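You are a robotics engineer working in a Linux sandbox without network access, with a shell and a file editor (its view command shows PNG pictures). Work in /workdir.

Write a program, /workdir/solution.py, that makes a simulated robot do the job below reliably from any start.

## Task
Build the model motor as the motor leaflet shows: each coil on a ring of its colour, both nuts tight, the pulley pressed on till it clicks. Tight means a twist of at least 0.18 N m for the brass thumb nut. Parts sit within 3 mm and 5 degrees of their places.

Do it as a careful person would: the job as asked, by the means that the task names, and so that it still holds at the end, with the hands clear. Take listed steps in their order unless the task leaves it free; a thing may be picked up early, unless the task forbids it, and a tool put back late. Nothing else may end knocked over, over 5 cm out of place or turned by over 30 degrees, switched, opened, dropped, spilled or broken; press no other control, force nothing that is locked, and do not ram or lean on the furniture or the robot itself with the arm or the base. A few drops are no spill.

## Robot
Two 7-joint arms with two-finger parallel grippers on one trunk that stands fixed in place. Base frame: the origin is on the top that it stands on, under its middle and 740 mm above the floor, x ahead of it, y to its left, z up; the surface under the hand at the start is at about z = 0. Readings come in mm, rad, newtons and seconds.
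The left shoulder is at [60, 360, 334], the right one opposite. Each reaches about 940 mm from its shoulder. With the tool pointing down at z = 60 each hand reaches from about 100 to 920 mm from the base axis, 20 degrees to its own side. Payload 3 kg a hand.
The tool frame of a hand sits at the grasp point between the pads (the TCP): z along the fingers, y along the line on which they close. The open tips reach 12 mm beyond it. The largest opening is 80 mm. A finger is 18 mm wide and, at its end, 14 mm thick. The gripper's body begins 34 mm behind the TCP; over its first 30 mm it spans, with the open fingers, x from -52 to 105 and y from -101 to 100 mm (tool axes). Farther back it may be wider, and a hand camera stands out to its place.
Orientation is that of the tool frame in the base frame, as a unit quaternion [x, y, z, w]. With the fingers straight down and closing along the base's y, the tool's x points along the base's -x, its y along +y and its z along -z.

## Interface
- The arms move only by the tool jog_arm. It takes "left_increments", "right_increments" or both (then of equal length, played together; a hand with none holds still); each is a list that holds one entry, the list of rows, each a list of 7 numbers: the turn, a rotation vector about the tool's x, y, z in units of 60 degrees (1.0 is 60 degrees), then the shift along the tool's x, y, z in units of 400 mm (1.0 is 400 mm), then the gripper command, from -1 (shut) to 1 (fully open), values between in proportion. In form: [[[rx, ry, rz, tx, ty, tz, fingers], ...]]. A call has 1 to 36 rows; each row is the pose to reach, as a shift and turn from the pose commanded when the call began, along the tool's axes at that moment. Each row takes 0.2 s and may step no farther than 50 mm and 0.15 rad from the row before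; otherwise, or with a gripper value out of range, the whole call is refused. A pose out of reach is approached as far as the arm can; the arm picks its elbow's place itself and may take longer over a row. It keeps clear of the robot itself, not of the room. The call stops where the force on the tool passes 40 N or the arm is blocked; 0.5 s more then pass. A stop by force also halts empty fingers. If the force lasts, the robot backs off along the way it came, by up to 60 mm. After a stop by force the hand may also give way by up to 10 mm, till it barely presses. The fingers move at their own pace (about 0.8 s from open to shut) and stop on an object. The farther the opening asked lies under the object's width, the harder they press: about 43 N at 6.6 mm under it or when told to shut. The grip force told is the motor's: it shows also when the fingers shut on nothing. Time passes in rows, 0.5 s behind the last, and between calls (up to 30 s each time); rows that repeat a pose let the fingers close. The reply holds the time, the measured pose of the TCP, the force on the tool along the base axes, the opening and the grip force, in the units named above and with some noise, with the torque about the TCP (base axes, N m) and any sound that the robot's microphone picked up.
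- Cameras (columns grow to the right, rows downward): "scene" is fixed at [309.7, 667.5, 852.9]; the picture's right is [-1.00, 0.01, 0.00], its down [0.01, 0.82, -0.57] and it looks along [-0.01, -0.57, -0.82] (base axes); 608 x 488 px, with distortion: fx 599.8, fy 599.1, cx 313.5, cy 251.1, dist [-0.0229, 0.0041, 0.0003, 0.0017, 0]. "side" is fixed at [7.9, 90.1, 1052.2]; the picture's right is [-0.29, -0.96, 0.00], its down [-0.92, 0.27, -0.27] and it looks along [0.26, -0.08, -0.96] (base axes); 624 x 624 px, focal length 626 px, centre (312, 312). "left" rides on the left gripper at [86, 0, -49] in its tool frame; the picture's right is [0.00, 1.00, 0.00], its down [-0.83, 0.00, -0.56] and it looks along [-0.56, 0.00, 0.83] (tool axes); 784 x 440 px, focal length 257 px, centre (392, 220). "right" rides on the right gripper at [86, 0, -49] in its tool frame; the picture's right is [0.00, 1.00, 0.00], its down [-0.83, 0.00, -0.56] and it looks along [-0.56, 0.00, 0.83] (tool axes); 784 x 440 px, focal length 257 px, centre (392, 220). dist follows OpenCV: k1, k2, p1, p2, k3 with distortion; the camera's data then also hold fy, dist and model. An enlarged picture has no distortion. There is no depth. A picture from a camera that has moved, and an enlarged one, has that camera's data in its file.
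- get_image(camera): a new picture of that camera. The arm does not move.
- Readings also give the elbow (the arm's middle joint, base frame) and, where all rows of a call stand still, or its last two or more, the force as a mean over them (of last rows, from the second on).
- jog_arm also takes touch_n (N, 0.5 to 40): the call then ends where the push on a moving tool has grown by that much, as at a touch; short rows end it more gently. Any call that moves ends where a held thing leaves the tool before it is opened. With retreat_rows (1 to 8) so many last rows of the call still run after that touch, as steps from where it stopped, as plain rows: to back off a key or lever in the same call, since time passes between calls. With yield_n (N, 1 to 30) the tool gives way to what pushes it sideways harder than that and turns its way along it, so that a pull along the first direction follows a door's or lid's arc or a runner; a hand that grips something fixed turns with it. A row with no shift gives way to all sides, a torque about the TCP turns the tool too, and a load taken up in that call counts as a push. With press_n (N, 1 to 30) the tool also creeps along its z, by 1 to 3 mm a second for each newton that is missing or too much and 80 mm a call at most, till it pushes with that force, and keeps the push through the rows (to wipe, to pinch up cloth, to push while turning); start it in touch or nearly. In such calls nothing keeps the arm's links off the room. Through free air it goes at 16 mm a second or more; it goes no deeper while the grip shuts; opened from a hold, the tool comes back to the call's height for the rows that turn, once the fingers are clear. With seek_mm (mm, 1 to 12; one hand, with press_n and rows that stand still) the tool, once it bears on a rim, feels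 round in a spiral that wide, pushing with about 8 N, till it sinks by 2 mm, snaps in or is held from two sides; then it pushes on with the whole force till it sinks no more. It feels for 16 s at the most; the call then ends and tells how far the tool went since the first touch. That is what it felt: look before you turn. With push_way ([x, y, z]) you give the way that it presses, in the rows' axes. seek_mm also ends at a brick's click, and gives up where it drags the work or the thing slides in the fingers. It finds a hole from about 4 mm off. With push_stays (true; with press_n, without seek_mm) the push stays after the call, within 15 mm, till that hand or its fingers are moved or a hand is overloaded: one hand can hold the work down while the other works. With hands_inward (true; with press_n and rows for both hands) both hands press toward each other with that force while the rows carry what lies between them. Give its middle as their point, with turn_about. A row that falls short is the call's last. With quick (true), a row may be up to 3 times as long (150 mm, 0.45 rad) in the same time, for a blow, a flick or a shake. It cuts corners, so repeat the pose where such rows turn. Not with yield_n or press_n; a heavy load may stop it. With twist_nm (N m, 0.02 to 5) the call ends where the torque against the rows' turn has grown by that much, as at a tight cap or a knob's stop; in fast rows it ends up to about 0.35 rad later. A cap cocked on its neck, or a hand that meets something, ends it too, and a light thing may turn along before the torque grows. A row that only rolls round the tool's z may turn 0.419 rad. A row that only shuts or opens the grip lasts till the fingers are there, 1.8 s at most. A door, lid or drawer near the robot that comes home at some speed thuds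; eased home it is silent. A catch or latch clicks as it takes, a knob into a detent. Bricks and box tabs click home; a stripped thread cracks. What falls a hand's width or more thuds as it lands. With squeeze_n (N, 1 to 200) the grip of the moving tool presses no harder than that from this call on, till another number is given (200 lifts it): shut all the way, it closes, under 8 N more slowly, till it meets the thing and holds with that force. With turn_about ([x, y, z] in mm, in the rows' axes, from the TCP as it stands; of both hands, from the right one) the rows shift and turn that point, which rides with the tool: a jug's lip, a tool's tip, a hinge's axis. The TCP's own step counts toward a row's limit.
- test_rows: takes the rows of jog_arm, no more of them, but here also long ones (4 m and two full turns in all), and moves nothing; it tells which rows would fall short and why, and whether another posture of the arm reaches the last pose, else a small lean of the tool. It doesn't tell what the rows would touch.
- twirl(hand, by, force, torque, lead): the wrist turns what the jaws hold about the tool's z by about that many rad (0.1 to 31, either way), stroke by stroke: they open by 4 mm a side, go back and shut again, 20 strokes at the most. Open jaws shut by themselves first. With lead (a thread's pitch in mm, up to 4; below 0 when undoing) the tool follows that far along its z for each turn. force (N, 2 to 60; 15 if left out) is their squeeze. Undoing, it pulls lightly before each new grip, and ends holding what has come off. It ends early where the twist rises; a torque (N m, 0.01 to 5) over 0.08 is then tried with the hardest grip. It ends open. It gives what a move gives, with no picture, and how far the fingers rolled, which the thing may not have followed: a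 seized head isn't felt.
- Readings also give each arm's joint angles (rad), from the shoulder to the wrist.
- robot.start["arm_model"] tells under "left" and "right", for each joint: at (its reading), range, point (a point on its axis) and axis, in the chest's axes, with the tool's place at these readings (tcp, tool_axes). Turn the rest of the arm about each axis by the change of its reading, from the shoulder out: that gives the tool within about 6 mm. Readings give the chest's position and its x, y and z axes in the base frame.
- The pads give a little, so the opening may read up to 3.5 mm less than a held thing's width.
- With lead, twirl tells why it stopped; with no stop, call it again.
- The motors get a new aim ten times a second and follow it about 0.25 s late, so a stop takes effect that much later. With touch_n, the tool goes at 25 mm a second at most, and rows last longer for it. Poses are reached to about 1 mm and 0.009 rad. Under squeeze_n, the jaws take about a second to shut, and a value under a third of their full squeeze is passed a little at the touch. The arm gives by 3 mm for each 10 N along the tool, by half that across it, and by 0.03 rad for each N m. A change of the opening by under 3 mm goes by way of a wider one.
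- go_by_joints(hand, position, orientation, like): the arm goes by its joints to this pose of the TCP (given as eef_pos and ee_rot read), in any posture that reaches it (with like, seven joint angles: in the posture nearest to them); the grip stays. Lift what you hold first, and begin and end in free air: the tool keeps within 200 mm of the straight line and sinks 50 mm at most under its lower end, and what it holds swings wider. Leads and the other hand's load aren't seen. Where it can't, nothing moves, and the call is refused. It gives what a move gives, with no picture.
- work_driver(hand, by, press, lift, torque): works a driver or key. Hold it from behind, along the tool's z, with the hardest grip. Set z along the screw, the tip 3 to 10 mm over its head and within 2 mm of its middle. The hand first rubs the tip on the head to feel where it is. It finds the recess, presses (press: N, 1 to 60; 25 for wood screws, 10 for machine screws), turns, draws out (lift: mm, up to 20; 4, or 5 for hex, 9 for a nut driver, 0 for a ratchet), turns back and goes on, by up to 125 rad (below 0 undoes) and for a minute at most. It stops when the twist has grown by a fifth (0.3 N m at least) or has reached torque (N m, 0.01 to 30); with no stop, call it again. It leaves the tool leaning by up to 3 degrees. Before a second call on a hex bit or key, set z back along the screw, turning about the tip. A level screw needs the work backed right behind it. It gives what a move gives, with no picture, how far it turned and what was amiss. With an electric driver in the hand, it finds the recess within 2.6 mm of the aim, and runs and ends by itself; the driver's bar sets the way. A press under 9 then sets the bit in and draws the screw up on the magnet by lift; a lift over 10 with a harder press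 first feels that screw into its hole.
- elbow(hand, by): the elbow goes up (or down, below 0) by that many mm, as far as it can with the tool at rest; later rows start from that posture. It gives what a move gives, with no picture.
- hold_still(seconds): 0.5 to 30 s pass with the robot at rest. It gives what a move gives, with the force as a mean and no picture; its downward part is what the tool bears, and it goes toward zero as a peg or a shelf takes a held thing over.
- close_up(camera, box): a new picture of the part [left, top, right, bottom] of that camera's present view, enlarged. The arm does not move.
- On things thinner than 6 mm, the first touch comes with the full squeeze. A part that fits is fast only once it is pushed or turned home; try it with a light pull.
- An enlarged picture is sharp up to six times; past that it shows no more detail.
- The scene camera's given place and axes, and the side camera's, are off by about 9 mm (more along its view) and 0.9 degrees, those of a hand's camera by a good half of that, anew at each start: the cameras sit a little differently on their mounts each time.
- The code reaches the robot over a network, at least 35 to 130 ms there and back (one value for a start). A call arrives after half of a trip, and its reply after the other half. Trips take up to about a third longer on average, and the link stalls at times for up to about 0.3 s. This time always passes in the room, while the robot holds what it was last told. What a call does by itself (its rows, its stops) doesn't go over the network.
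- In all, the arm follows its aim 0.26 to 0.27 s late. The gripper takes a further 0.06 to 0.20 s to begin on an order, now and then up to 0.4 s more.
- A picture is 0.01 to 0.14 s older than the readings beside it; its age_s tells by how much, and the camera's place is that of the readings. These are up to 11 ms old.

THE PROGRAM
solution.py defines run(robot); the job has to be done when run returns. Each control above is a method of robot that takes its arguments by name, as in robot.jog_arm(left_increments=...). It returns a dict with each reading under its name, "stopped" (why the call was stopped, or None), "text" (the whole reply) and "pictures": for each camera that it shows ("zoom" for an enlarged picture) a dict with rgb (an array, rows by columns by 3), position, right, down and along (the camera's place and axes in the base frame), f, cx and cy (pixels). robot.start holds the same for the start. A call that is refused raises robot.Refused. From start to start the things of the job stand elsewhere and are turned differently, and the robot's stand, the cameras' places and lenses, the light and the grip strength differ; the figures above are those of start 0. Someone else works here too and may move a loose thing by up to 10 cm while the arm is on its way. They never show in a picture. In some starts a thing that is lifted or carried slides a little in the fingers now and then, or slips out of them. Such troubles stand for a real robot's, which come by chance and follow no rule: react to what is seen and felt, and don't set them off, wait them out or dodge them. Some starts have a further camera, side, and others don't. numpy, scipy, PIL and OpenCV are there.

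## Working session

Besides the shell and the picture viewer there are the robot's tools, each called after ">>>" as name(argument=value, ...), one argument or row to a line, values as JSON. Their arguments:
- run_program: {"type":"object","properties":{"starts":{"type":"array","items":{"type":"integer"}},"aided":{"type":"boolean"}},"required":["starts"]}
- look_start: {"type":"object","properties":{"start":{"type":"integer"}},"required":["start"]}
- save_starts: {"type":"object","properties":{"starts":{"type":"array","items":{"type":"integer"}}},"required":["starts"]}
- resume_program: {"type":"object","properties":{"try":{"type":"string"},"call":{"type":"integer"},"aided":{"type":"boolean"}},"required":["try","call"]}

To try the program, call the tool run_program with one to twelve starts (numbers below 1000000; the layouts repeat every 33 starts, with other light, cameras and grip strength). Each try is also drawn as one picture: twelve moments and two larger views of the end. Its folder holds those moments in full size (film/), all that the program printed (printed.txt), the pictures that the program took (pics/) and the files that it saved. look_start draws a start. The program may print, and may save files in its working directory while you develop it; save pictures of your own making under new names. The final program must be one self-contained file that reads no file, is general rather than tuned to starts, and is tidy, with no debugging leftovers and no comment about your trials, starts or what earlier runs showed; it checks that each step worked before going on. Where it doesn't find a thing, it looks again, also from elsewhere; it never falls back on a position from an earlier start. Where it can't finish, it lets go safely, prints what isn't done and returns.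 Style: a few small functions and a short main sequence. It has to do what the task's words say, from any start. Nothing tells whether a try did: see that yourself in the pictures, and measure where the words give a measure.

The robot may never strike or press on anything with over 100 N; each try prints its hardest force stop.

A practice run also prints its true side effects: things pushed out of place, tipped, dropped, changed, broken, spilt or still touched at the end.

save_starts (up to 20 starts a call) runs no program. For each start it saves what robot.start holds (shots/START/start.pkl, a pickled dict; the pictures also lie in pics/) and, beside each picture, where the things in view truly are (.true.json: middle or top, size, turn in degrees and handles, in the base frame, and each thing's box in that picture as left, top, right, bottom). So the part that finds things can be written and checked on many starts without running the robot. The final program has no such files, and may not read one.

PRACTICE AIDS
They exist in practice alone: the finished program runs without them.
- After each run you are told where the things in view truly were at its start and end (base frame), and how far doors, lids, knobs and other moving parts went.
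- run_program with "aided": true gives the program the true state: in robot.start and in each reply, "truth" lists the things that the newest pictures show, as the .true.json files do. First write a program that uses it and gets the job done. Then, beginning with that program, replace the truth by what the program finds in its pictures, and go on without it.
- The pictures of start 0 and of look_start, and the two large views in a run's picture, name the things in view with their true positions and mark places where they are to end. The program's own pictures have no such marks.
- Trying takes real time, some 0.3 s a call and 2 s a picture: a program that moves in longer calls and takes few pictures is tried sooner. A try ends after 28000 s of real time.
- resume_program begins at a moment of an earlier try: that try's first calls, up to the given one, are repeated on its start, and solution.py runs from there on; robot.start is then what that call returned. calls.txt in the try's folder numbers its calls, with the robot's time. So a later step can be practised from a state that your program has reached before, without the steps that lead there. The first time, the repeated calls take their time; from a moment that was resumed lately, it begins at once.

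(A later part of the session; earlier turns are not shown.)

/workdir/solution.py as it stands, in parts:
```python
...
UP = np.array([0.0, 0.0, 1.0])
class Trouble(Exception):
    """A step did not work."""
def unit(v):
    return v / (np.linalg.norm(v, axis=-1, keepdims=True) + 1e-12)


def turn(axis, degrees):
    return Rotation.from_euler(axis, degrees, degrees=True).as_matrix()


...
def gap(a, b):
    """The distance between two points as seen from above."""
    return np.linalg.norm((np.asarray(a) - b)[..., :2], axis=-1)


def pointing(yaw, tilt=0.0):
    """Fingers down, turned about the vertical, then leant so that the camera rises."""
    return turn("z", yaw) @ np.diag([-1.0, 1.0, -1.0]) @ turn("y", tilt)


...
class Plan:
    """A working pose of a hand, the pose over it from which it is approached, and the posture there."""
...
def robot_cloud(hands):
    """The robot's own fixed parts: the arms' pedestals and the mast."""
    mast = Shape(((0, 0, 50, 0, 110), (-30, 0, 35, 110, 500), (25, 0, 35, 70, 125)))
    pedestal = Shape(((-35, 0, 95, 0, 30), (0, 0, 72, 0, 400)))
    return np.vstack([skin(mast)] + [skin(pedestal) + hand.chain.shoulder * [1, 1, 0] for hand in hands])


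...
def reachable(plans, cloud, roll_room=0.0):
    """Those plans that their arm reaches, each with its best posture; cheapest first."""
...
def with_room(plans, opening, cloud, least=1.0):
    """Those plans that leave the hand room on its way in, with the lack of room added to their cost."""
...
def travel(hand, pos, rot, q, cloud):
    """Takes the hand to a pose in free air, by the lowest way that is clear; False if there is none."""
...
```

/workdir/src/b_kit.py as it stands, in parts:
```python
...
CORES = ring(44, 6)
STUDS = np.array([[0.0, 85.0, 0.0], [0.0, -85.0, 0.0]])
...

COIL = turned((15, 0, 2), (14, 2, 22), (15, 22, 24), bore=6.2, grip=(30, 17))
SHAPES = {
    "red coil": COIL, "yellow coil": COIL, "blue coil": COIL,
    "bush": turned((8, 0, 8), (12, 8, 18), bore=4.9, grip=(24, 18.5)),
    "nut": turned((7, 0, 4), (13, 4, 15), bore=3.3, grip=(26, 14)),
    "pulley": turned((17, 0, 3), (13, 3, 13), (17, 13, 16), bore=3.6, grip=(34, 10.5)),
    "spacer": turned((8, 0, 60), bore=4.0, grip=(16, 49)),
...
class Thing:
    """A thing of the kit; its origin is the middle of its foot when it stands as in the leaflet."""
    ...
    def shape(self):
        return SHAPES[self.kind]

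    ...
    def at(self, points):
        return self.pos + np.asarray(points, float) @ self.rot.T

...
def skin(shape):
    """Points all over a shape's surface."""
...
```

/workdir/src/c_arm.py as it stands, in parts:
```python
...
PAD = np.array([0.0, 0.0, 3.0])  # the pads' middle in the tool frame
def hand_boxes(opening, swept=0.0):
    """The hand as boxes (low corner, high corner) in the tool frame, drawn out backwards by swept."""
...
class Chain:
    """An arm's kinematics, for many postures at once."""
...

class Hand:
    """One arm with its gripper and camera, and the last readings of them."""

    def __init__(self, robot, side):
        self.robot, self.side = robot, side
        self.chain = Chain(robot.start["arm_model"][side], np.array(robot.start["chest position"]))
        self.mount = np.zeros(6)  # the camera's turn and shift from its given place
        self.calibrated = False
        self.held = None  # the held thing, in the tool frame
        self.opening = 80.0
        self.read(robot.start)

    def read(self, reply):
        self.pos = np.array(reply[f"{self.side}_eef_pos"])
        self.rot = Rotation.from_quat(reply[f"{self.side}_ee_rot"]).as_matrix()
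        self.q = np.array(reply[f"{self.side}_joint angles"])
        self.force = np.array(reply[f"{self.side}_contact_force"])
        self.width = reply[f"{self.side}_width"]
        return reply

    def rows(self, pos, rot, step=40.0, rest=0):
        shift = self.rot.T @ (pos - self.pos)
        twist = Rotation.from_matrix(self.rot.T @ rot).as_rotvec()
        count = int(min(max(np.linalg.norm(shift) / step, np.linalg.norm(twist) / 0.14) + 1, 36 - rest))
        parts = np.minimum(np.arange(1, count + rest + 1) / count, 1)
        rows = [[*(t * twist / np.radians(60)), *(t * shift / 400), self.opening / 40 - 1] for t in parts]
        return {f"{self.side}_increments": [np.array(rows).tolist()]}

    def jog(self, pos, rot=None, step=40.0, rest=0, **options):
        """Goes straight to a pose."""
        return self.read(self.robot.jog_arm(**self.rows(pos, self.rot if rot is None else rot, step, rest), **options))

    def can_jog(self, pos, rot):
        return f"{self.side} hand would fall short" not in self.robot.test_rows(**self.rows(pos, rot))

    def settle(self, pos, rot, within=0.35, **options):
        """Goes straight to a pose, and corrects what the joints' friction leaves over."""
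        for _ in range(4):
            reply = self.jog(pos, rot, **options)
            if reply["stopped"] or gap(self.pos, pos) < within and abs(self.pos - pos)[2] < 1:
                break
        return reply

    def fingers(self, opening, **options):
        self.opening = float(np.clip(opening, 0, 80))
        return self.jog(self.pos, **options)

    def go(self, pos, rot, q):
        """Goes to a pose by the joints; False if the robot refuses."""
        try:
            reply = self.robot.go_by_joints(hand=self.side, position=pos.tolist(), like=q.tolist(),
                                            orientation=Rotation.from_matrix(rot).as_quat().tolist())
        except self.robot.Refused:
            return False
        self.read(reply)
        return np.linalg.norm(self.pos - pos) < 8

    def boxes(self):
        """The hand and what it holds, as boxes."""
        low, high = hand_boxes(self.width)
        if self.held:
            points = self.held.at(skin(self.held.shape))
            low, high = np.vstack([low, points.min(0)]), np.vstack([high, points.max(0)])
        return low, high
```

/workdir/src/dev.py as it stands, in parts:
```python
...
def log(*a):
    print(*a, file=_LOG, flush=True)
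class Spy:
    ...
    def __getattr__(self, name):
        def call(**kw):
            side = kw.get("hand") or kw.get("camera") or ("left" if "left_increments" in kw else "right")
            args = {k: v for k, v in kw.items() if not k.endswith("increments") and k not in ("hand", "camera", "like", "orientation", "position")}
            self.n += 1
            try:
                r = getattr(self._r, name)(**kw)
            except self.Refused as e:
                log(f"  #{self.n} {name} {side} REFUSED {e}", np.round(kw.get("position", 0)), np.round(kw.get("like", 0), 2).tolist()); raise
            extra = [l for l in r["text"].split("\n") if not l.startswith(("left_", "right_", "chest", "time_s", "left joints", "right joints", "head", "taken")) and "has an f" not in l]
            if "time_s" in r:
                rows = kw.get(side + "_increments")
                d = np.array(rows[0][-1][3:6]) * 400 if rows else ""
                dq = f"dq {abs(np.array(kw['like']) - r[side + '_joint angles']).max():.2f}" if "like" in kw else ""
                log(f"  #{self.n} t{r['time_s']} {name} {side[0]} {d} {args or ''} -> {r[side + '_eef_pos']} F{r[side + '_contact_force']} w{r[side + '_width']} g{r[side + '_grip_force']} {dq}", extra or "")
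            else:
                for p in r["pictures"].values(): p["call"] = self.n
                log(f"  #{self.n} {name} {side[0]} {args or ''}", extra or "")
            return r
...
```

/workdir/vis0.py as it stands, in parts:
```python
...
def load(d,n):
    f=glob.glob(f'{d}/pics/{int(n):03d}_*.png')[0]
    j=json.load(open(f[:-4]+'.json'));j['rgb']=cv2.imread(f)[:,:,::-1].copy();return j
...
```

View /workdir/v/a.png

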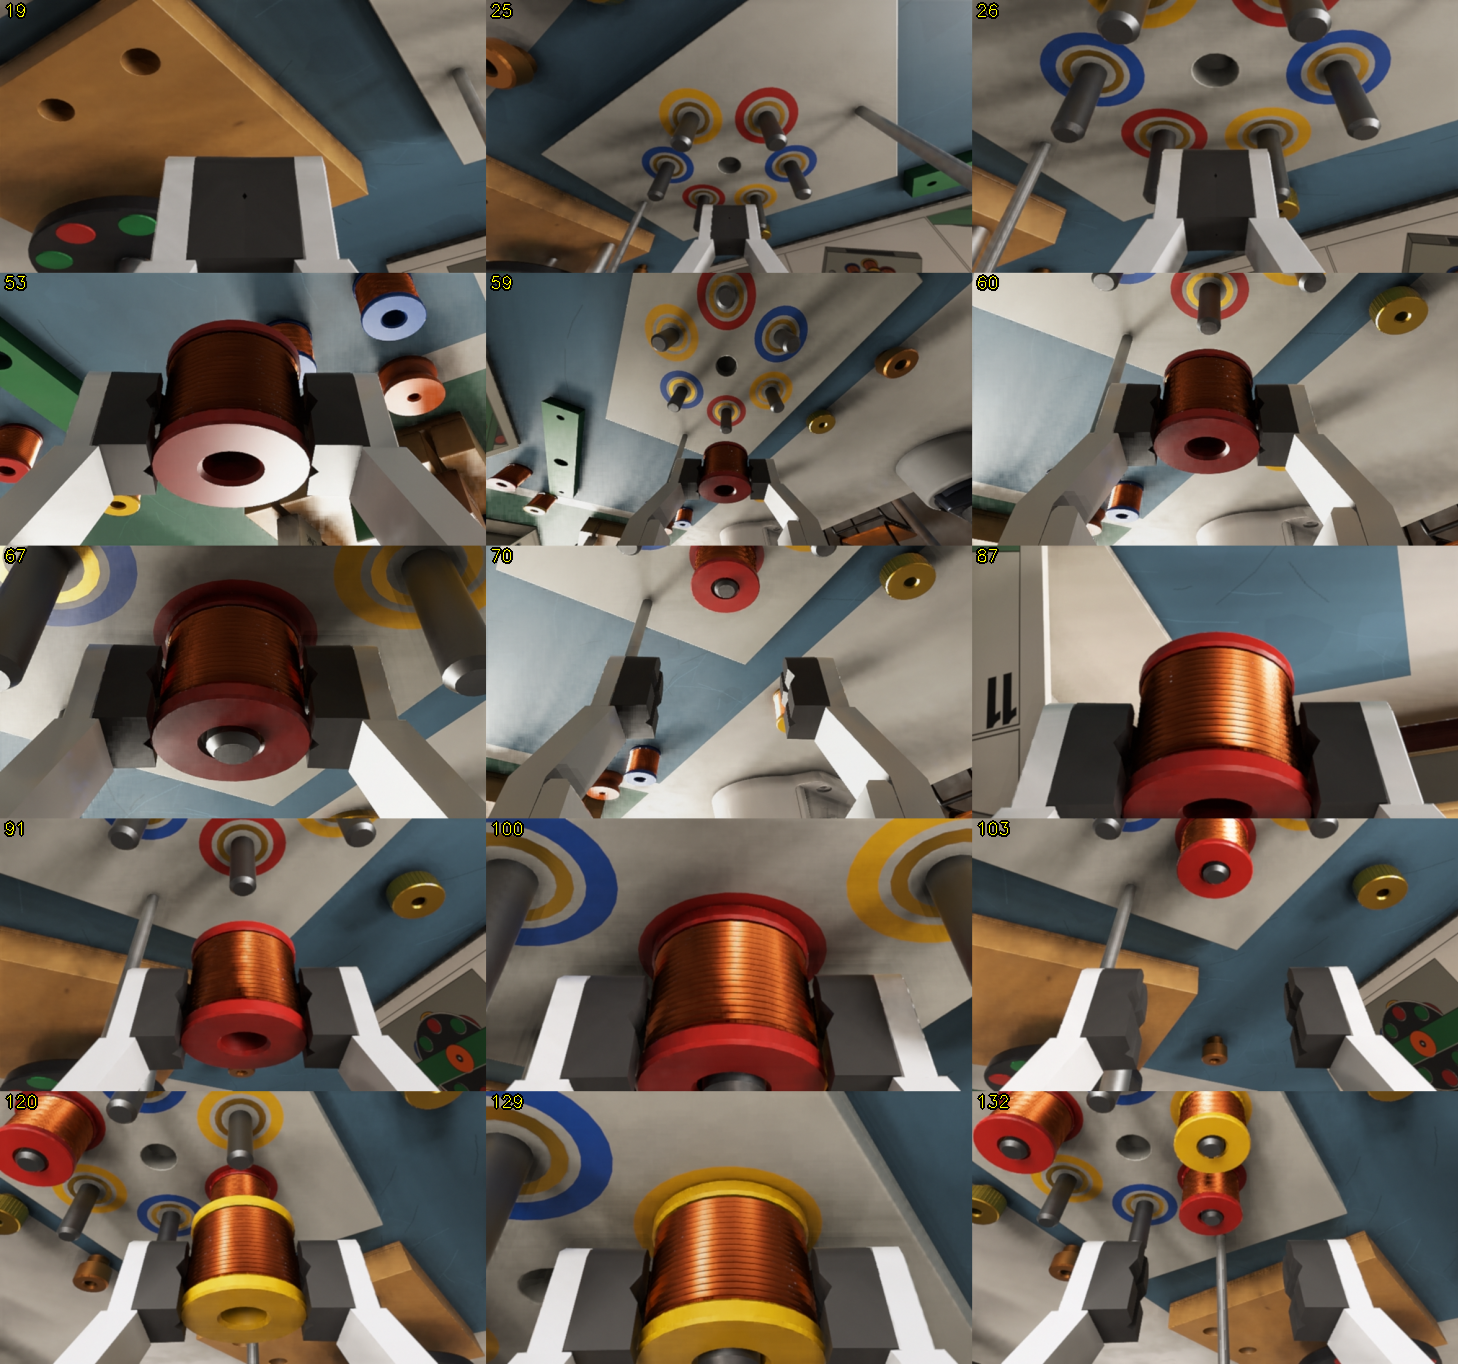

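```bash
cd /workdir; python3 - <<'E'
import json,glob
f=glob.glob('shots/0/pics/*side.true.json')[0]
d=json.load(open(f));print(d.keys())
for t in d['things'][:30]: print(t)
E
sed -n 1,12p runs/008_start0/calls.txt | cut -c1-200
```

```text
dict_keys(['time_s', 'things'])
{'name': 'red coil', 'centre': [493.0, 323.0, 12.0], 'size': [30.0, 30.0, 24.0], 'yaw': -106.0, 'tilt': 0, 'foot_top_z': [0.0, 24.0], 'box': [97, 242, 118, 263]}
{'name': 'yellow coil', 'centre': [172.0, 171.0, 12.0], 'size': [30.0, 30.0, 24.0], 'yaw': -48.0, 'tilt': 0, 'foot_top_z': [0.0, 24.0], 'box': [228, 393, 248, 413]}
{'name': 'blue coil', 'centre': [297.0, 331.0, 12.0], 'size': [30.0, 30.0, 24.0], 'yaw': 114.0, 'tilt': 0, 'foot_top_z': [0.0, 24.0], 'box': [116, 348, 138, 368]}
{'name': 'red coil', 'centre': [259.0, 221.0, 12.0], 'size': [30.0, 30.0, 24.0], 'yaw': -152.0, 'tilt': 0, 'foot_top_z': [0.0, 24.0], 'box': [185, 351, 206, 372]}
{'name': 'yellow coil', 'centre': [462.0, 393.0, 12.0], 'size': [30.0, 30.0, 24.0], 'yaw': -53.0, 'tilt': 0, 'foot_top_z': [0.0, 24.0], 'box': [61, 269, 83, 289]}
{'name': 'blue coil', 'centre': [237.0, 322.0, 12.0], 'size': [30.0, 30.0, 24.0], 'yaw': -76.0, 'tilt': 0, 'foot_top_z': [0.0, 24.0], 'box': [129, 381, 150, 401]}
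{'name': 'spacer tube', 'centre': [251.0, -303.0, 50.0], 'size': [16.0, 16.0, 60.0], 'yaw': -84.0, 'tilt': 0, 'foot_top_z': [20.0, 80.0], 'box': [488, 263, 507, 284]}
{'name': 'spacer tube', 'centre': [354.0, -155.0, 50.0], 'size': [16.0, 16.0, 60.0], 'yaw': -84.0, 'tilt': 0, 'foot_top_z': [20.0, 80.0], 'box': [387, 232, 401, 253]}
{'name': 'bronze bush', 'centre': [460.0, -228.0, 9.0], 'size': [24.0, 24.0, 18.0], 'yaw': 97.0, 'tilt': 0, 'foot_top_z': [0.0, 18.0], 'box': [404, 180, 418, 194]}
{'name': 'magnet rotor', 'centre': [342.0, -253.0, 56.0], 'size': [116.0, 116.0, 104.0], 'yaw': -84.0, 'tilt': 0, 'foot_top_z': [4.0, 108.0], 'box': [416, 203, 484, 267]}
{'name': 'bearing bridge', 'centre': [435.0, 255.0, 5.0], 'size': [200.0, 32.0, 10.0], 'yaw': -90.0, 'tilt': 0, 'foot_top_z': [0.0, 10.0], 'box': [95, 249, 212, 298]}
{'name': 'bronze bush', 'centre': [192.0, -99.0, 9.0], 'size': [24.0, 24.0, 18.0], 'yaw': 90.0, 'tilt': 0, 'foot_top_z': [0.0, 18.0], 'box': [383, 338, 397, 353]}
{'name': 'brass thumb nut', 'centre': [197.0, 35.0, 8.0], 'size': [26.0, 26.0, 15.0], 'yaw': -42.0, 'tilt': 0, 'foot_top_z': [0.0, 15.0], 'box': [305, 357, 321, 374]}
{'name': 'brass thumb nut', 'centre': [436.0, 1.0, 8.0], 'size': [26.0, 26.0, 15.0], 'yaw': -90.0, 'tilt': 0, 'foot_top_z': [0.0, 15.0], 'box': [286, 225, 300, 241]}
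{'name': 'belt pulley', 'centre': [251.0, 396.0, 8.0], 'size': [34.0, 34.0, 16.0], 'yaw': 7.0, 'tilt': 0, 'foot_top_z': [0.0, 16.0], 'box': [83, 385, 107, 407]}
{'name': 'motor leaflet', 'centre': [595.0, 53.0, 133.0], 'size': [420.0, 193.0, 265.0], 'yaw': -86.0, 'tilt': 0, 'foot_top_z': [0.0, 265.0], 'box': [122, 3, 367, 248]}
1 1.2 s jog_arm
2 2.6 s jog_arm
3 6.0 s go_by_joints
4 8.6 s go_by_joints
5 8.7 s test_rows
6 9.8 s jog_arm
7 10.6 s jog_arm
8 11.4 s jog_arm
9 12.2 s jog_arm
10 12.9 s jog_arm
11 13.7 s jog_arm
12 14.5 s jog_arm
```

```bash
cd /workdir; python3 - <<'E'
import re
s=open('src/c_arm.py').read()
old=s[s.index('class Hand:'):]
new='''class Hand:
    """One arm with its gripper and camera, and the last readings of them."""

    def __init__(self, robot, side):
        self.robot, self.side = robot, side
        self.chain = Chain(robot.start["arm_model"][side], np.array(robot.start["chest position"]))
        self.mount = np.zeros(6)  # the camera's turn and shift from its given place
        self.calibrated = False
        self.held = None  # the held thing, in the tool frame
        self.opening = 80.0
        self.read(robot.start)

    def read(self, reply, aim=None):
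        """Takes in a reply; aim is the pose last commanded, where that is known."""
        self.pos = np.array(reply[f"{self.side}_eef_pos"])
        self.rot = Rotation.from_quat(reply[f"{self.side}_ee_rot"]).as_matrix()
        self.q = np.array(reply[f"{self.side}_joint angles"])
        self.force = np.array(reply[f"{self.side}_contact_force"])
        self.width = reply[f"{self.side}_width"]
        self.aim = aim if aim and np.linalg.norm(aim[0] - self.pos) < 5 else (self.pos, self.rot)
        return reply

    def rows(self, pos, rot, step=40.0, rest=0):
        shift = self.aim[1].T @ (pos - self.aim[0])
        twist = Rotation.from_matrix(self.aim[1].T @ rot).as_rotvec()
        count = int(min(max(np.linalg.norm(shift) / step, np.linalg.norm(twist) / 0.14) + 1, 36 - rest))
        parts = np.minimum(np.arange(1, count + rest + 1) / count, 1)
        rows = [[*(t * twist / np.radians(60)), *(t * shift / 400), self.opening / 40 - 1] for t in parts]
        return {f"{self.side}_increments": [np.array(rows).tolist()]}

    def jog(self, pos=None, rot=None, step=40.0, rest=0, **options):
        """Goes straight to a pose; what is left out of it stays as it is."""
        start = self.aim[0]
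        pos, rot = start if pos is None else pos, self.aim[1] if rot is None else rot
        reply = self.robot.jog_arm(**self.rows(pos, rot, step, rest), **options)
        if "press_n" in options or "yield_n" in options:
            return self.read(reply)
        if reply["stopped"]:
            way = unit(pos - start)
            pos = start + way * np.dot(reply[f"{self.side}_eef_pos"] - start, way)
        return self.read(reply, (pos, rot))

    def can_jog(self, pos, rot):
        return f"{self.side} hand would fall short" not in self.robot.test_rows(**self.rows(pos, rot))

    def fingers(self, opening, **options):
        self.opening = float(np.clip(opening, 0, 80))
        return self.jog(**options)

    def go(self, pos, rot, q=None):
        """Goes to a pose by the joints, which is also the most exact way; False if the robot refuses."""
        try:
            reply = self.robot.go_by_joints(hand=self.side, position=pos.tolist(),
                                            orientation=Rotation.from_matrix(rot).as_quat().tolist(),
                                            like=(self.q if q is None else q).tolist())
        except self.robot.Refused:
            return False
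        self.read(reply, (pos, rot))
        return np.linalg.norm(self.pos - pos) < 8

    def boxes(self):
        """The hand and what it holds, as boxes."""
        low, high = hand_boxes(self.width)
        if self.held:
            points = self.held.at(skin(self.held.shape))
            low, high = np.vstack([low, points.min(0)]), np.vstack([high, points.max(0)])
        return low, high


'''
open('src/c_arm.py','w').write(s.replace(old,new))
s=open('src/b_kit.py').read()
s=s.replace("bore=6.2, grip=(30, 17))","bore=6.2, grip=(30, 21))")
open('src/b_kit.py','w').write(s)
s=open('src/dev.py').read()
s=s.replace('''F{r[side + '_contact_force']} w''','''F{r[side + '_contact_force']} T{r[side + '_wrist_torque'][2]} w''')
s=s.replace('''and "has an f" not in l]''','''and "has an f" not in l]
            extra = [l.replace("the force on the tool changed by as much as was asked; the commanded pose now lies on the row's line, as far along as the tool got", "TOUCH") for l in extra]''')
open('src/dev.py','w').write(s)
E
cat > exp/e5.py <<'E'
NAMES={'bronze bush':'bush','brass thumb nut':'nut','belt pulley':'pulley','spacer tube':'spacer','magnet rotor':'rotor','bearing bridge':'bridge'}
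def snap(hand,k=3):
    return hand.robot.close_up(camera=hand.side,box=[int(392-392/k),int(min(330-220/k,440-440/k)),int(392+392/k),int(min(330+220/k,440))])
def things(T):
    return [Thing(NAMES.get(t['name'],t['name']),np.array([*t['centre'][:2],t['foot_top_z'][0]]),turn('z',t['yaw']+90)) for t in T if NAMES.get(t['name'],t['name']) in SHAPES]
def run(robot):
    loose=things(robot.start['truth']);robot=Spy(robot)
    L,R=hands=[Hand(robot,s) for s in('left','right')]
    plate=Thing('plate',np.array([315.3,29.9,0.]));fixed=[plate,Thing('stand',np.array([309.,-235,0]),turn('z',6))]
    leaf=np.array([[-96+u*.5,v,u*.866] for u in range(0,306,8) for v in range(-210,211,10)])@turn('z',4).T+[595,53,0]
    static=np.vstack([robot_cloud(hands),leaf])
    def cloud(skip=None): return np.vstack([static]+[t.at(skin(t.shape)) for t in loose+fixed if t is not skip])
    def park(h):
        s=np.sign(h.chain.shoulder[1]);p=np.array([150,s*750,380.])
        if np.linalg.norm(h.pos-p)>20:
            pl=reachable([Plan(h,p,pointing(s*75),p)],static)[0];log('park',travel(h,pl.over,pl.rot,pl.q,cloud()))
    for h in hands: h.jog(np.array([min(h.pos[0],520),h.pos[1],400.]))
    def arrive(plans):
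        for pl in plans[:8]:
            park(L if pl.hand is R else R)
            if travel(pl.hand,pl.over,pl.rot,pl.q,cloud()) and pl.hand.can_jog(pl.pos,pl.rot):
                log('plan',pl.hand.side,'yaw',round(np.degrees(np.arctan2(-pl.rot[1,0],-pl.rot[0,0]))),'cost',round(pl.cost,1),np.round(pl.q,2).tolist());return pl
        raise Trouble('no plan %d'%len(plans))
    steps=[('red coil',CORES[2]+[0,0,20],46,L),('red coil',CORES[5]+[0,0,20],46,L),('yellow coil',CORES[0]+[0,0,20],46,L),('yellow coil',CORES[3]+[0,0,20],46,L),('blue coil',CORES[1]+[0,0,20],46,L),('blue coil',CORES[4]+[0,0,20],46,L)]
    steps=[('bush',[0,0,12],20,R)]+steps+[
      ('rotor',[0,0,12],30,R),('spacer',STUDS[0]+[0,0,20],100,R),('spacer',STUDS[1]+[0,0,20],100,R),('bridge',[0,0,80],116,R),('bush',[0,0,82],116,R),('nut',STUDS[0]+[0,0,90],100,R),('nut',STUDS[1]+[0,0,90],100,R),('pulley',[0,0,103],116,R)]
    for kind,seat,entry,h in steps:
        log('=====',kind,robot.n)
        t=[t for t in loose if t.kind==kind][-1];w,gz=t.shape.grip
        for again in range(3):
            yaws=range(0,360,15) if kind!='bridge' else (90,270)
            plans=[]
            for y in yaws:
                r=(t.rot if kind=='bridge' else np.eye(3))@pointing(y);p=t.at([0,0,gz])-r@PAD;plans.append(Plan(h,p,r,p+(110 if kind not in('rotor','spacer') else 90)*UP))
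            c=cloud(t);plans=reachable(with_room(plans,w+16,c),static)
            pl=arrive(plans);h.opening=w+16
            h.jog(pl.pos+40*UP,pl.rot)
            seen=[s for s in things(robot.get_image(camera=h.side)['truth']) if s.kind==kind and (s.pos[2]<15 or kind=='spacer') and gap(s.pos,plate.pos)>100]
            s=min(seen,key=lambda s:gap(s.pos,t.pos)) if seen else t
            if gap(s.pos,t.pos)<2:break
            log('moved',t.pos,s.pos);t.pos,t.rot=s.pos,s.rot;h.jog(pl.over)
        h.jog(pl.pos,pl.rot,step=20)
        h.fingers(0)
        loose.remove(t);h.held=Thing(kind,h.rot.T@(t.pos-h.pos),h.rot.T@t.rot);log('held',h.held.pos);h.held.pos[1]=0
        h.jog(pl.over,step=20);snap(h)
        if kind=='rotor':
            robot.close_up(camera='scene',box=[255,120,375,216])
        goal=plate.at(seat);plans=[]
        for y in (range(0,360,15) if kind!='bridge' else (0,180)):
            r=plate.rot@turn('z',y)@h.held.rot.T;p=goal-r@h.held.pos;plans.append(Plan(h,p,r,p+(entry-seat[2]+25)*UP))
        pl=arrive(reachable(with_room(plans,w+5,cloud(),-2),static,.15*(kind=='nut')))
        robot.get_image(camera=h.side);snap(h,2)
        if kind=='rotor':
            robot.close_up(camera='scene',box=[265,150,365,230])
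        h.go(pl.pos+(entry-seat[2]+4)*UP,pl.rot);log('aim',pl.pos)
        if kind=='nut':
            h.jog(pl.pos,pl.rot,touch_n=4,step=5);snap(h)
            for i in range(4):
                r=h.read(robot.twirl(hand=h.side,by=31,force=15,torque=0.25,lead=1.0));snap(h);h.opening=h.width
                if r['stopped'] or 'twist' in r['text'] : break
        else:
            h.jog(pl.pos-6*UP,pl.rot,touch_n=6,step=5);log('depth',h.pos-pl.pos)
            if h.pos[2]-pl.pos[2]>2 and kind!='pulley':
                h.jog(rest=3,press_n=12,seek_mm=3);log('depth',h.pos-pl.pos)
            if kind=='pulley':
                snap(h)
                for f in (8,15,28):
                    h.jog(rest=5,press_n=f);log('depth',h.pos-pl.pos)
            snap(h)
            h.fingers(w+5)
        h.held=None;fixed.append(Thing(kind,goal,plate.rot));h.jog(h.aim[0]+60*UP);r=snap(h,2)
        log([(s['centre'],s['foot_top_z'],s['tilt']) for s in r['truth'] if NAMES.get(s['name'],s['name'])==kind])
    park(L);park(R)
    robot.close_up(camera='scene',box=[265,160,365,240]);robot.close_up(camera='side',box=[220,230,380,390])
E
cat > mk.sh <<'E'
#!/bin/bash
# mk.sh exp.py : dev build
cd /workdir; cat src/[a-c]_*.py src/d_*.py src/dev.py "$@" > solution.py; python3 -m py_compile solution.py && echo built
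E
chmod +x mk.sh; ./mk.sh exp/e5.py
```

```text
built
```

>>> run_program(
  starts=[0],
  aided=true,
)

```text
start 0: the program crashed; ended at 81 s after 110 calls; force stops 0; side effects: mm coil is still touched; picture: runs/009_start0/film.png
truly, at the start (base frame, mm): red coil middle [493.0, 323.0, 12.0], turned -106.0 degrees; yellow coil middle [172.0, 171.0, 12.0], turned -48.0 degrees; blue coil middle [297.0, 331.0, 12.0], turned 114.0 degrees; red coil middle [259.0, 221.0, 12.0], turned -152.0 degrees; yellow coil middle [462.0, 393.0, 12.0], turned -53.0 degrees; blue coil middle [237.0, 322.0, 12.0], turned -76.0 degrees; spacer tube middle [251.0, -303.0, 50.0], turned -84.0 degrees; spacer tube middle [354.0, -155.0, 50.0], turned -84.0 degrees; bronze bush middle [460.0, -228.0, 9.0], turned 97.0 degrees; magnet rotor middle [342.0, -253.0, 56.0], turned -84.0 degrees; bearing bridge middle [435.0, 255.0, 5.0], turned -90.0 degrees; bronze bush middle [192.0, -99.0, 9.0], turned 90.0 degrees; brass thumb nut middle [197.0, 35.0, 8.0], turned -42.0 degrees; brass thumb nut middle [436.0, 1.0, 8.0], turned -90.0 degrees; belt pulley middle [251.0, 396.0, 8.0], turned 7.0 degrees; motor leaflet middle [595.0, 53.0, 133.0], turned -86.0 degrees
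truly, at the end (base frame, mm): red coil middle [493.0, 323.0, 12.0], turned -106.0 degrees; yellow coil middle [172.0, 171.0, 12.0], turned -48.0 degrees; blue coil middle [297.0, 331.0, 12.0], turned 114.0 degrees; red coil middle [258.0, 221.0, 122.0], turned -152.0 degrees; yellow coil middle [462.0, 393.0, 12.0], turned -53.0 degrees; blue coil middle [237.0, 322.0, 12.0], turned -76.0 degrees; spacer tube middle [251.0, -303.0, 50.0], turned -84.0 degrees; spacer tube middle [354.0, -155.0, 50.0], turned -84.0 degrees; bronze bush middle [460.0, -228.0, 9.0], turned 97.0 degrees; magnet rotor middle [342.0, -253.0, 56.0], turned -84.0 degrees; bearing bridge middle [435.0, 255.0, 5.0], turned -90.0 degrees; bronze bush middle [315.0, 30.0, 21.0], turned 61.0 degrees; brass thumb nut middle [197.0, 35.0, 8.0], turned -42.0 degrees; brass thumb nut middle [436.0, 1.0, 8.0], turned -90.0 degrees; belt pulley middle [251.0, 396.0, 8.0], turned 7.0 degrees; motor base middle [315.0, 30.0, 50.0], turned -90.0 degrees
Traceback (most recent call last):
  File "solution.py", line 467, in run
    pl=arrive(reachable(with_room(plans,w+5,cloud(),-2),static,.15*(kind=='nut')))
  File "solution.py", line 439, in arrive
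    raise Trouble('no plan %d'%len(plans))
<run_path>.Trouble: no plan 15
```

```bash
cd /workdir; cut -c1-200 runs/009_start0/log.txt | sed -n 1,60p; tail -30 runs/009_start0/log.txt | cut -c1-260
```

```text
  #1 t1.2 jog_arm l [   0.     0.  -100.5]  -> [502.7, 231.4, 400.1] F[-0.6, -0.5, 0.0] T0.03 w80.2 g0.1  
  #2 t2.6 jog_arm r [  51.9    0.  -100.9]  -> [520.7, -264.9, 400.1] F[0.0, 0.1, 0.1] T-0.02 w80.0 g0.1  
===== bush 2
  #3 t5.9 go_by_joints l   -> [149.9, 750.0, 379.7] F[0.3, 0.5, -0.6] T-0.01 w80.2 g0.2 dq 0.00 
park True
  #4 go_by_joints right REFUSED it found no way there; nothing moved [192. -99. 132.] [2.18, -1.06, -1.45, 2.94, -1.34, 1.09, 0.65]
  #5 t9.9 go_by_joints r   -> [191.6, -98.6, 189.9] F[0.4, -1.4, 0.1] T0.01 w80.0 g0.1 dq 0.08 
  #6 go_by_joints right REFUSED it found no way there; nothing moved [192. -99. 132.] [2.18, -1.06, -1.45, 2.94, -1.34, 1.09, 0.65]
  #7 t11.2 go_by_joints r   -> [191.6, -98.3, 259.8] F[-0.1, 0.9, 0.1] T0.02 w80.0 g0.0 dq 0.06 
  #8 t12.0 go_by_joints r   -> [191.5, -98.7, 259.7] F[0.4, 0.7, -0.1] T0.0 w80.0 g0.0 dq 0.08 
  #9 go_by_joints right REFUSED it found no way there; nothing moved [192. -99. 132.] [2.18, -1.06, -1.45, 2.94, -1.34, 1.09, 0.65]
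  #10 t13.2 go_by_joints r   -> [191.3, -98.4, 339.7] F[0.2, -0.6, -0.1] T-0.03 w80.0 g0.1 dq 0.03 
  #11 t14.2 go_by_joints r   -> [191.9, -98.5, 339.5] F[-1.0, 0.5, 0.4] T0.01 w80.0 g0.0 dq 0.03 
  #12 go_by_joints right REFUSED it found no way there; nothing moved [192. -99. 132.] [2.18, -1.06, -1.45, 2.94, -1.34, 1.09, 0.65]
  #13 t15.3 go_by_joints r   -> [192.1, -98.9, 419.9] F[0.7, 0.2, -0.7] T-0.02 w80.0 g0.0 dq 0.04 
  #14 t16.2 go_by_joints r   -> [192.2, -98.7, 420.1] F[0.5, 0.4, -0.9] T-0.02 w80.0 g0.0 dq 0.09 
  #15 go_by_joints right REFUSED it found no way there; nothing moved [192. -99. 132.] [2.18, -1.06, -1.45, 2.94, -1.34, 1.09, 0.65]
  #16 go_by_joints right REFUSED it found no way there; nothing moved [192. -99. 132.] [2.18, -1.09, -1.46, 2.94, -1.36, 1.13, -0.66]
  #17 t18.6 go_by_joints r   -> [192.0, -98.9, 190.2] F[-0.2, 0.4, -0.1] T0.03 w80.0 g0.0 dq 0.04 
  #18 go_by_joints right REFUSED it found no way there; nothing moved [192. -99. 132.] [2.18, -1.09, -1.46, 2.94, -1.36, 1.13, -0.66]
  #19 t19.9 go_by_joints r   -> [191.5, -98.6, 260.4] F[0.3, -0.8, 0.4] T0.0 w80.0 g0.1 dq 0.05 
  #20 t20.6 go_by_joints r   -> [191.4, -98.6, 260.2] F[0.0, -0.7, -0.4] T0.01 w80.0 g0.0 dq 0.07 
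  #21 go_by_joints right REFUSED it found no way there; nothing moved [192. -99. 132.] [2.18, -1.09, -1.46, 2.94, -1.36, 1.13, -0.66]
  #22 t21.8 go_by_joints r   -> [191.1, -98.6, 340.0] F[-0.7, -0.8, 0.0] T-0.02 w80.0 g0.0 dq 0.03 
  #23 t22.6 go_by_joints r   -> [191.9, -98.7, 340.1] F[-0.4, -0.5, -0.5] T0.01 w80.0 g0.0 dq 0.07 
  #24 go_by_joints right REFUSED it found no way there; nothing moved [192. -99. 132.] [2.18, -1.09, -1.46, 2.94, -1.36, 1.13, -0.66]
  #25 t23.8 go_by_joints r   -> [191.6, -98.4, 420.2] F[0.3, -0.2, -0.5] T-0.01 w80.0 g0.1 dq 0.02 
  #26 t24.6 go_by_joints r   -> [191.5, -98.3, 419.9] F[0.2, 0.3, -0.1] T-0.02 w80.0 g0.0 dq 0.08 
  #27 go_by_joints right REFUSED it found no way there; nothing moved [192. -99. 132.] [2.18, -1.09, -1.46, 2.94, -1.36, 1.13, -0.66]
  #28 go_by_joints right REFUSED it found no way there; nothing moved [192. -99. 132.] [2.18, -1.07, -1.45, 2.94, -1.34, 1.1, -2.49]
  #29 t27.8 go_by_joints r   -> [192.0, -99.1, 190.3] F[0.3, -0.2, 0.8] T-0.04 w80.0 g0.0 dq 0.06 
  #30 go_by_joints right REFUSED it found no way there; nothing moved [192. -99. 132.] [2.18, -1.07, -1.45, 2.94, -1.34, 1.1, -2.49]
  #31 t29.1 go_by_joints r   -> [192.4, -99.0, 259.6] F[0.4, 0.1, 0.3] T-0.03 w80.0 g0.1 dq 0.04 
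  #32 t29.9 go_by_joints r   -> [192.4, -98.9, 259.6] F[-0.5, -0.1, 0.4] T0.03 w80.0 g0.0 dq 0.05 
  #33 go_by_joints right REFUSED it found no way there; nothing moved [192. -99. 132.] [2.18, -1.07, -1.45, 2.94, -1.34, 1.1, -2.49]
  #34 t31.0 go_by_joints r   -> [192.3, -98.9, 340.0] F[-0.4, -0.4, 0.4] T-0.05 w80.0 g0.2 dq 0.02 
  #35 t31.8 go_by_joints r   -> [192.2, -99.1, 339.8] F[0.0, -0.2, 0.5] T0.0 w80.0 g0.2 dq 0.04 
  #36 go_by_joints right REFUSED it found no way there; nothing moved [192. -99. 132.] [2.18, -1.07, -1.45, 2.94, -1.34, 1.1, -2.49]
  #37 t33.0 go_by_joints r   -> [192.1, -99.1, 419.7] F[-0.2, 0.2, -0.3] T0.0 w80.0 g0.1 dq 0.01 
  #38 t33.8 go_by_joints r   -> [192.2, -99.2, 420.0] F[0.1, 0.0, -0.5] T0.01 w80.0 g0.1 dq 0.05 
  #39 go_by_joints right REFUSED it found no way there; nothing moved [192. -99. 132.] [2.18, -1.07, -1.45, 2.94, -1.34, 1.1, -2.49]
  #40 go_by_joints right REFUSED it found no way there; nothing moved [192. -99. 132.] [2.19, -1.11, -1.46, 2.94, -1.36, 1.14, -0.92]
  #41 t37.0 go_by_joints r   -> [191.6, -98.8, 190.0] F[0.7, 0.5, 0.9] T0.02 w80.0 g0.1 dq 0.08 
  #42 go_by_joints right REFUSED it found no way there; nothing moved [192. -99. 132.] [2.19, -1.11, -1.46, 2.94, -1.36, 1.14, -0.92]
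  #43 t38.2 go_by_joints r   -> [191.5, -98.6, 259.9] F[0.1, -0.2, -1.0] T0.03 w80.0 g0.1 dq 0.04 
  #44 t39.1 go_by_joints r   -> [191.6, -98.4, 259.9] F[-0.3, -0.4, 0.0] T-0.01 w80.0 g0.1 dq 0.07 
  #45 go_by_joints right REFUSED it found no way there; nothing moved [192. -99. 132.] [2.19, -1.11, -1.46, 2.94, -1.36, 1.14, -0.92]
  #46 t40.2 go_by_joints r   -> [191.4, -98.4, 339.8] F[-0.3, 0.5, 0.5] T-0.02 w80.0 g0.0 dq 0.02 
  #47 t41.1 go_by_joints r   -> [191.5, -99.4, 339.6] F[-1.0, -0.2, -0.5] T-0.01 w80.0 g0.1 dq 0.06 
  #48 go_by_joints right REFUSED it found no way there; nothing moved [192. -99. 132.] [2.19, -1.11, -1.46, 2.94, -1.36, 1.14, -0.92]
  #49 t42.2 go_by_joints r   -> [191.6, -99.2, 420.4] F[-0.2, 0.3, -0.2] T-0.02 w80.0 g0.0 dq 0.01 
  #50 t43.0 go_by_joints r   -> [191.9, -98.8, 420.2] F[-0.9, 0.2, -0.4] T-0.02 w80.0 g0.0 dq 0.07 
  #51 go_by_joints right REFUSED it found no way there; nothing moved [192. -99. 132.] [2.19, -1.11, -1.46, 2.94, -1.36, 1.14, -0.92]
  #52 t46.8 go_by_joints r   -> [192.4, -98.9, 190.2] F[1.0, 0.9, 0.5] T0.0 w80.0 g0.1 dq 0.03 
  #53 t47.9 go_by_joints r   -> [192.3, -99.6, 131.8] F[-0.8, -0.8, -0.4] T0.01 w80.0 g0.1 dq 0.03 
  #54 test_rows r  ['every row is in reach']
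plan right yaw 60 cost 11.3 [0.13, -0.71, 1.29, 2.97, 1.11, 0.77, -0.68]
  #55 t49.0 jog_arm r [ 0.  0. 70.]  -> [192.2, -98.4, 62.6] F[0.5, 0.1, -0.2] T0.01 w40.1 g0.0  
  #56 get_image r  
  #57 t50.3 jog_arm r [ 0.  0. 40.]  -> [193.2, -99.3, 21.6] F[-0.1, 0.6, 1.1] T0.0 w40.1 g0.1  
  #81 go_by_joints left REFUSED it found no way there; nothing moved [294.  68. 190.] [0.83, -0.27, 0.07, 2.79, 0.03, 0.62, -0.14]
  #82 go_by_joints left REFUSED it found no way there; nothing moved [294.  68. 260.] [0.83, -0.44, 0.07, 2.72, 0.04, 0.86, -0.15]
  #83 go_by_joints left REFUSED it found no way there; nothing moved [294.  68. 340.] [0.83, -0.55, 0.06, 2.58, 0.04, 1.1, -0.15]
  #84 go_by_joints left REFUSED it found no way there; nothing moved [294.  68. 420.] [0.83, -0.59, 0.06, 2.41, 0.03, 1.32, -0.15]
  #85 go_by_joints left REFUSED it found no way there; nothing moved [293.  68.  95.] [0.82, 0.04, 0.07, 2.8, -0.01, 0.29, -0.37]
  #86 go_by_joints left REFUSED it found no way there; nothing moved [293.  68. 190.] [0.8, -0.27, 0.11, 2.79, 0.05, 0.62, -0.41]
  #87 go_by_joints left REFUSED it found no way there; nothing moved [293.  68. 260.] [0.8, -0.44, 0.1, 2.72, 0.06, 0.86, -0.42]
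  #88 go_by_joints left REFUSED it found no way there; nothing moved [293.  68. 340.] [0.8, -0.55, 0.09, 2.58, 0.05, 1.1, -0.43]
  #89 go_by_joints left REFUSED it found no way there; nothing moved [293.  68. 420.] [0.79, -0.59, 0.08, 2.41, 0.05, 1.32, -0.42]
  #90 go_by_joints left REFUSED it found no way there; nothing moved [293.  68.  95.] [0.8, 0.04, 0.1, 2.8, -0.02, 0.29, -0.63]
  #91 go_by_joints left REFUSED it found no way there; nothing moved [293.  68. 190.] [0.77, -0.27, 0.14, 2.79, 0.07, 0.62, -0.69]
  #92 go_by_joints left REFUSED it found no way there; nothing moved [293.  68. 260.] [0.76, -0.44, 0.14, 2.72, 0.08, 0.86, -0.7]
  #93 go_by_joints left REFUSED it found no way there; nothing moved [293.  68. 340.] [0.76, -0.55, 0.12, 2.58, 0.07, 1.1, -0.7]
  #94 go_by_joints left REFUSED it found no way there; nothing moved [293.  68. 420.] [0.76, -0.59, 0.11, 2.41, 0.06, 1.32, -0.7]
  #95 go_by_joints left REFUSED it found no way there; nothing moved [293.  68. 190.] [1.04, -0.27, -0.15, 2.79, -0.07, 0.63, -0.85]
  #96 go_by_joints left REFUSED it found no way there; nothing moved [293.  68. 260.] [1.04, -0.44, -0.15, 2.72, -0.08, 0.86, -0.84]
  #97 go_by_joints left REFUSED it found no way there; nothing moved [293.  68. 340.] [1.04, -0.55, -0.13, 2.58, -0.08, 1.1, -0.84]
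  #98 go_by_joints left REFUSED it found no way there; nothing moved [293.  68. 420.] [1.05, -0.59, -0.12, 2.41, -0.07, 1.32, -0.84]
  #99 go_by_joints left REFUSED it found no way there; nothing moved [293.  68. 190.] [0.5, -0.3, 0.43, 2.79, 0.21, 0.64, -3.41]
  #100 go_by_joints left REFUSED it found no way there; nothing moved [293.  68. 260.] [0.54, -0.47, 0.37, 2.72, 0.21, 0.88, -3.42]
  #101 go_by_joints left REFUSED it found no way there; nothing moved [293.  68. 340.] [0.56, -0.58, 0.31, 2.58, 0.18, 1.12, -3.42]
  #102 go_by_joints left REFUSED it found no way there; nothing moved [293.  68. 420.] [0.56, -0.62, 0.27, 2.41, 0.16, 1.33, -3.41]
  #103 go_by_joints left REFUSED it found no way there; nothing moved [293.  68. 190.] [1.0, -0.27, -0.11, 2.79, -0.05, 0.62, -1.13]
  #104 go_by_joints left REFUSED it found no way there; nothing moved [293.  68. 260.] [1.01, -0.44, -0.11, 2.72, -0.06, 0.86, -1.12]
  #105 go_by_joints left REFUSED it found no way there; nothing moved [293.  68. 340.] [1.01, -0.55, -0.1, 2.59, -0.06, 1.1, -1.12]
  #106 go_by_joints left REFUSED it found no way there; nothing moved [293.  68. 420.] [1.01, -0.59, -0.09, 2.41, -0.05, 1.32, -1.12]
  #107 go_by_joints left REFUSED it found no way there; nothing moved [293.  68. 190.] [0.92, -0.27, -0.02, 2.79, -0.01, 0.62, -1.94]
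  #108 go_by_joints left REFUSED it found no way there; nothing moved [293.  68. 260.] [0.92, -0.44, -0.02, 2.72, -0.01, 0.86, -1.94]
  #109 go_by_joints left REFUSED it found no way there; nothing moved [293.  68. 340.] [0.92, -0.55, -0.02, 2.59, -0.01, 1.1, -1.94]
  #110 go_by_joints left REFUSED it found no way there; nothing moved [293.  68. 420.] [0.92, -0.59, -0.02, 2.41, -0.01, 1.32, -1.94]
```

```bash
cd /workdir; sed -n 61,95p runs/009_start0/log.txt | cut -c1-230; python3 - <<'E'
import pickle,numpy as np
s=pickle.load(open('shots/0/start.pkl','rb'))
for side in ('left','right'):
    m=s['arm_model'][side]
    print(side,{k:np.round(v,2).tolist() for k,v in m.items() if k in('range','point','axis','at')})
E
```

```text
  #58 t51.4 jog_arm r [0. 0. 0.]  -> [193.1, -99.3, 21.7] F[0.4, 0.0, -0.2] T-0.01 w22.9 g43.3  
held [ 0.3  1.1 21.7]
  #59 t53.2 jog_arm r [   0.    0. -110.]  -> [192.0, -99.4, 131.8] F[-0.4, -0.8, 0.2] T0.0 w22.9 g43.0  
  #60 close_up r {'box': [261, 256, 522, 403]} 
  #61 t56.5 go_by_joints r   -> [315.5, 29.6, 66.1] F[0.3, -0.2, -0.6] T0.0 w22.9 g43.2 dq 0.02 
  #62 test_rows r  ['every row is in reach']
plan right yaw 30 cost 13.5 [0.98, 0.31, 0.01, 2.5, -0.01, 0.33, 0.47]
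  #63 get_image r  
  #64 close_up r {'box': [196, 220, 588, 440]} 
  #65 t57.6 go_by_joints r   -> [315.8, 29.8, 45.3] F[0.0, -0.6, 0.0] T-0.02 w22.9 g42.8 dq 0.06 
aim [315.5  30.   33.7]
  #66 t59.0 jog_arm r [ 0.  0. 18.] {'touch_n': 6} -> [315.0, 29.8, 33.6] F[-0.4, 0.1, 0.9] T-0.01 w22.9 g43.2  ['stopped in row 4 (right hand): TOUCH']
depth [-0.5 -0.2 -0.1]
  #67 close_up r {'box': [261, 256, 522, 403]} 
  #68 t60.3 jog_arm r [0. 0. 0.]  -> [314.9, 29.8, 33.5] F[0.8, -0.1, 0.1] T0.0 w29.1 g0.0  
  #69 t61.2 jog_arm r [  0.   0. -60.]  -> [315.2, 29.0, 91.8] F[0.0, 1.1, -0.7] T-0.02 w29.1 g0.1  
  #70 close_up r {'box': [196, 220, 588, 440]} 
[([460.0, -228.0, 9.0], [0.0, 18.0], 0), ([315.0, 30.0, 21.0], [12.0, 30.0], 0)]
===== red coil 70
  #71 t66.0 go_by_joints r   -> [149.5, -750.1, 380.2] F[0.6, 0.0, 0.4] T0.03 w29.1 g0.1 dq 0.01 
park True
  #72 t70.6 go_by_joints l   -> [258.2, 220.6, 134.4] F[-0.8, -0.4, 0.2] T0.03 w80.2 g0.0 dq 0.05 
  #73 test_rows l  ['every row is in reach']
plan left yaw 90 cost 12.6 [-0.86, 0.24, 1.64, 2.71, 2.63, -0.51, -0.33]
  #74 t71.9 jog_arm l [ 0.  0. 70.]  -> [257.5, 220.9, 63.4] F[-0.5, 0.4, 0.1] T-0.01 w45.9 g0.1  
  #75 get_image l  
  #76 t73.1 jog_arm l [ 0.  0. 40.]  -> [257.7, 221.7, 23.9] F[0.5, 0.7, 0.2] T-0.01 w45.9 g0.0  
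  #77 t74.8 jog_arm l [0. 0. 0.]  -> [257.9, 221.5, 24.1] F[-1.1, -1.2, 0.1] T0.0 w29.3 g43.1  
held [ 0.5 -1.1 24.1]
  #78 t76.8 jog_arm l [   0.    0. -110.]  -> [257.8, 221.6, 134.7] F[0.2, -0.7, -1.7] T0.03 w29.3 g42.3  
  #79 close_up l {'box': [261, 256, 522, 403]} 
  #80 go_by_joints left REFUSED it found no way there; nothing moved [294.  68.  95.] [0.85, 0.04, 0.05, 2.8, -0.01, 0.29, -0.11]
  #81 go_by_joints left REFUSED it found no way there; nothing moved [294.  68. 190.] [0.83, -0.27, 0.07, 2.79, 0.03, 0.62, -0.14]
  #82 go_by_joints left REFUSED it found no way there; nothing moved [294.  68. 260.] [0.83, -0.44, 0.07, 2.72, 0.04, 0.86, -0.15]
  #83 go_by_joints left REFUSED it found no way there; nothing moved [294.  68. 340.] [0.83, -0.55, 0.06, 2.58, 0.04, 1.1, -0.15]
left {'at': [0.14, -0.22, 0.13, 2.41, 0.04, 0.96, 0.25], 'range': [[-2.86, 2.86], [-1.73, 1.73], [-2.86, 2.86], [0.1, 3.04], [-2.86, 2.86], [-0.58, 3.12], [-3.65, 2.08]], 'point': [[60.0, 360.0, 0.0], [60.0, 360.0, 0.0], [-9.2, 370.0, 308.2], [68.1, 347.7, 326.3], [417.3, 254.5, 172.6], [417.3, 254.5, 172.6], [502.5, 232.5, 65.6]], 'axis': [[0.0, 0.0, -1.0], [0.14, 0.99, 0.0], [0.22, -0.03, -0.98], [0.27, 0.96, 0.03], [-0.79, 0.2, 0.58], [0.25, 0.97, 0.0], [0.0, -0.0, 1.0]]}
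right {'at': [0.11, -0.04, 0.07, 2.21, 0.0, 0.98, 0.18], 'range': [[-2.86, 2.86], [-1.73, 1.73], [-2.86, 2.86], [0.1, 3.04], [-2.86, 2.86], [-0.58, 3.12], [-3.65, 2.08]], 'point': [[60.0, -360.0, 0.0], [60.0, -360.0, 0.0], [46.1, -361.5, 315.7], [127.1, -346.5, 319.4], [485.3, -280.9, 172.2], [485.3, -280.9, 172.2], [571.9, -265.1, 65.2]], 'axis': [[0.0, 0.0, 1.0], [-0.11, 0.99, 0.0], [-0.04, -0.0, 1.0], [-0.18, 0.98, -0.0], [0.81, 0.15, -0.56], [-0.18, 0.98, 0.0], [0.0, 0.0, -1.0]]}
```

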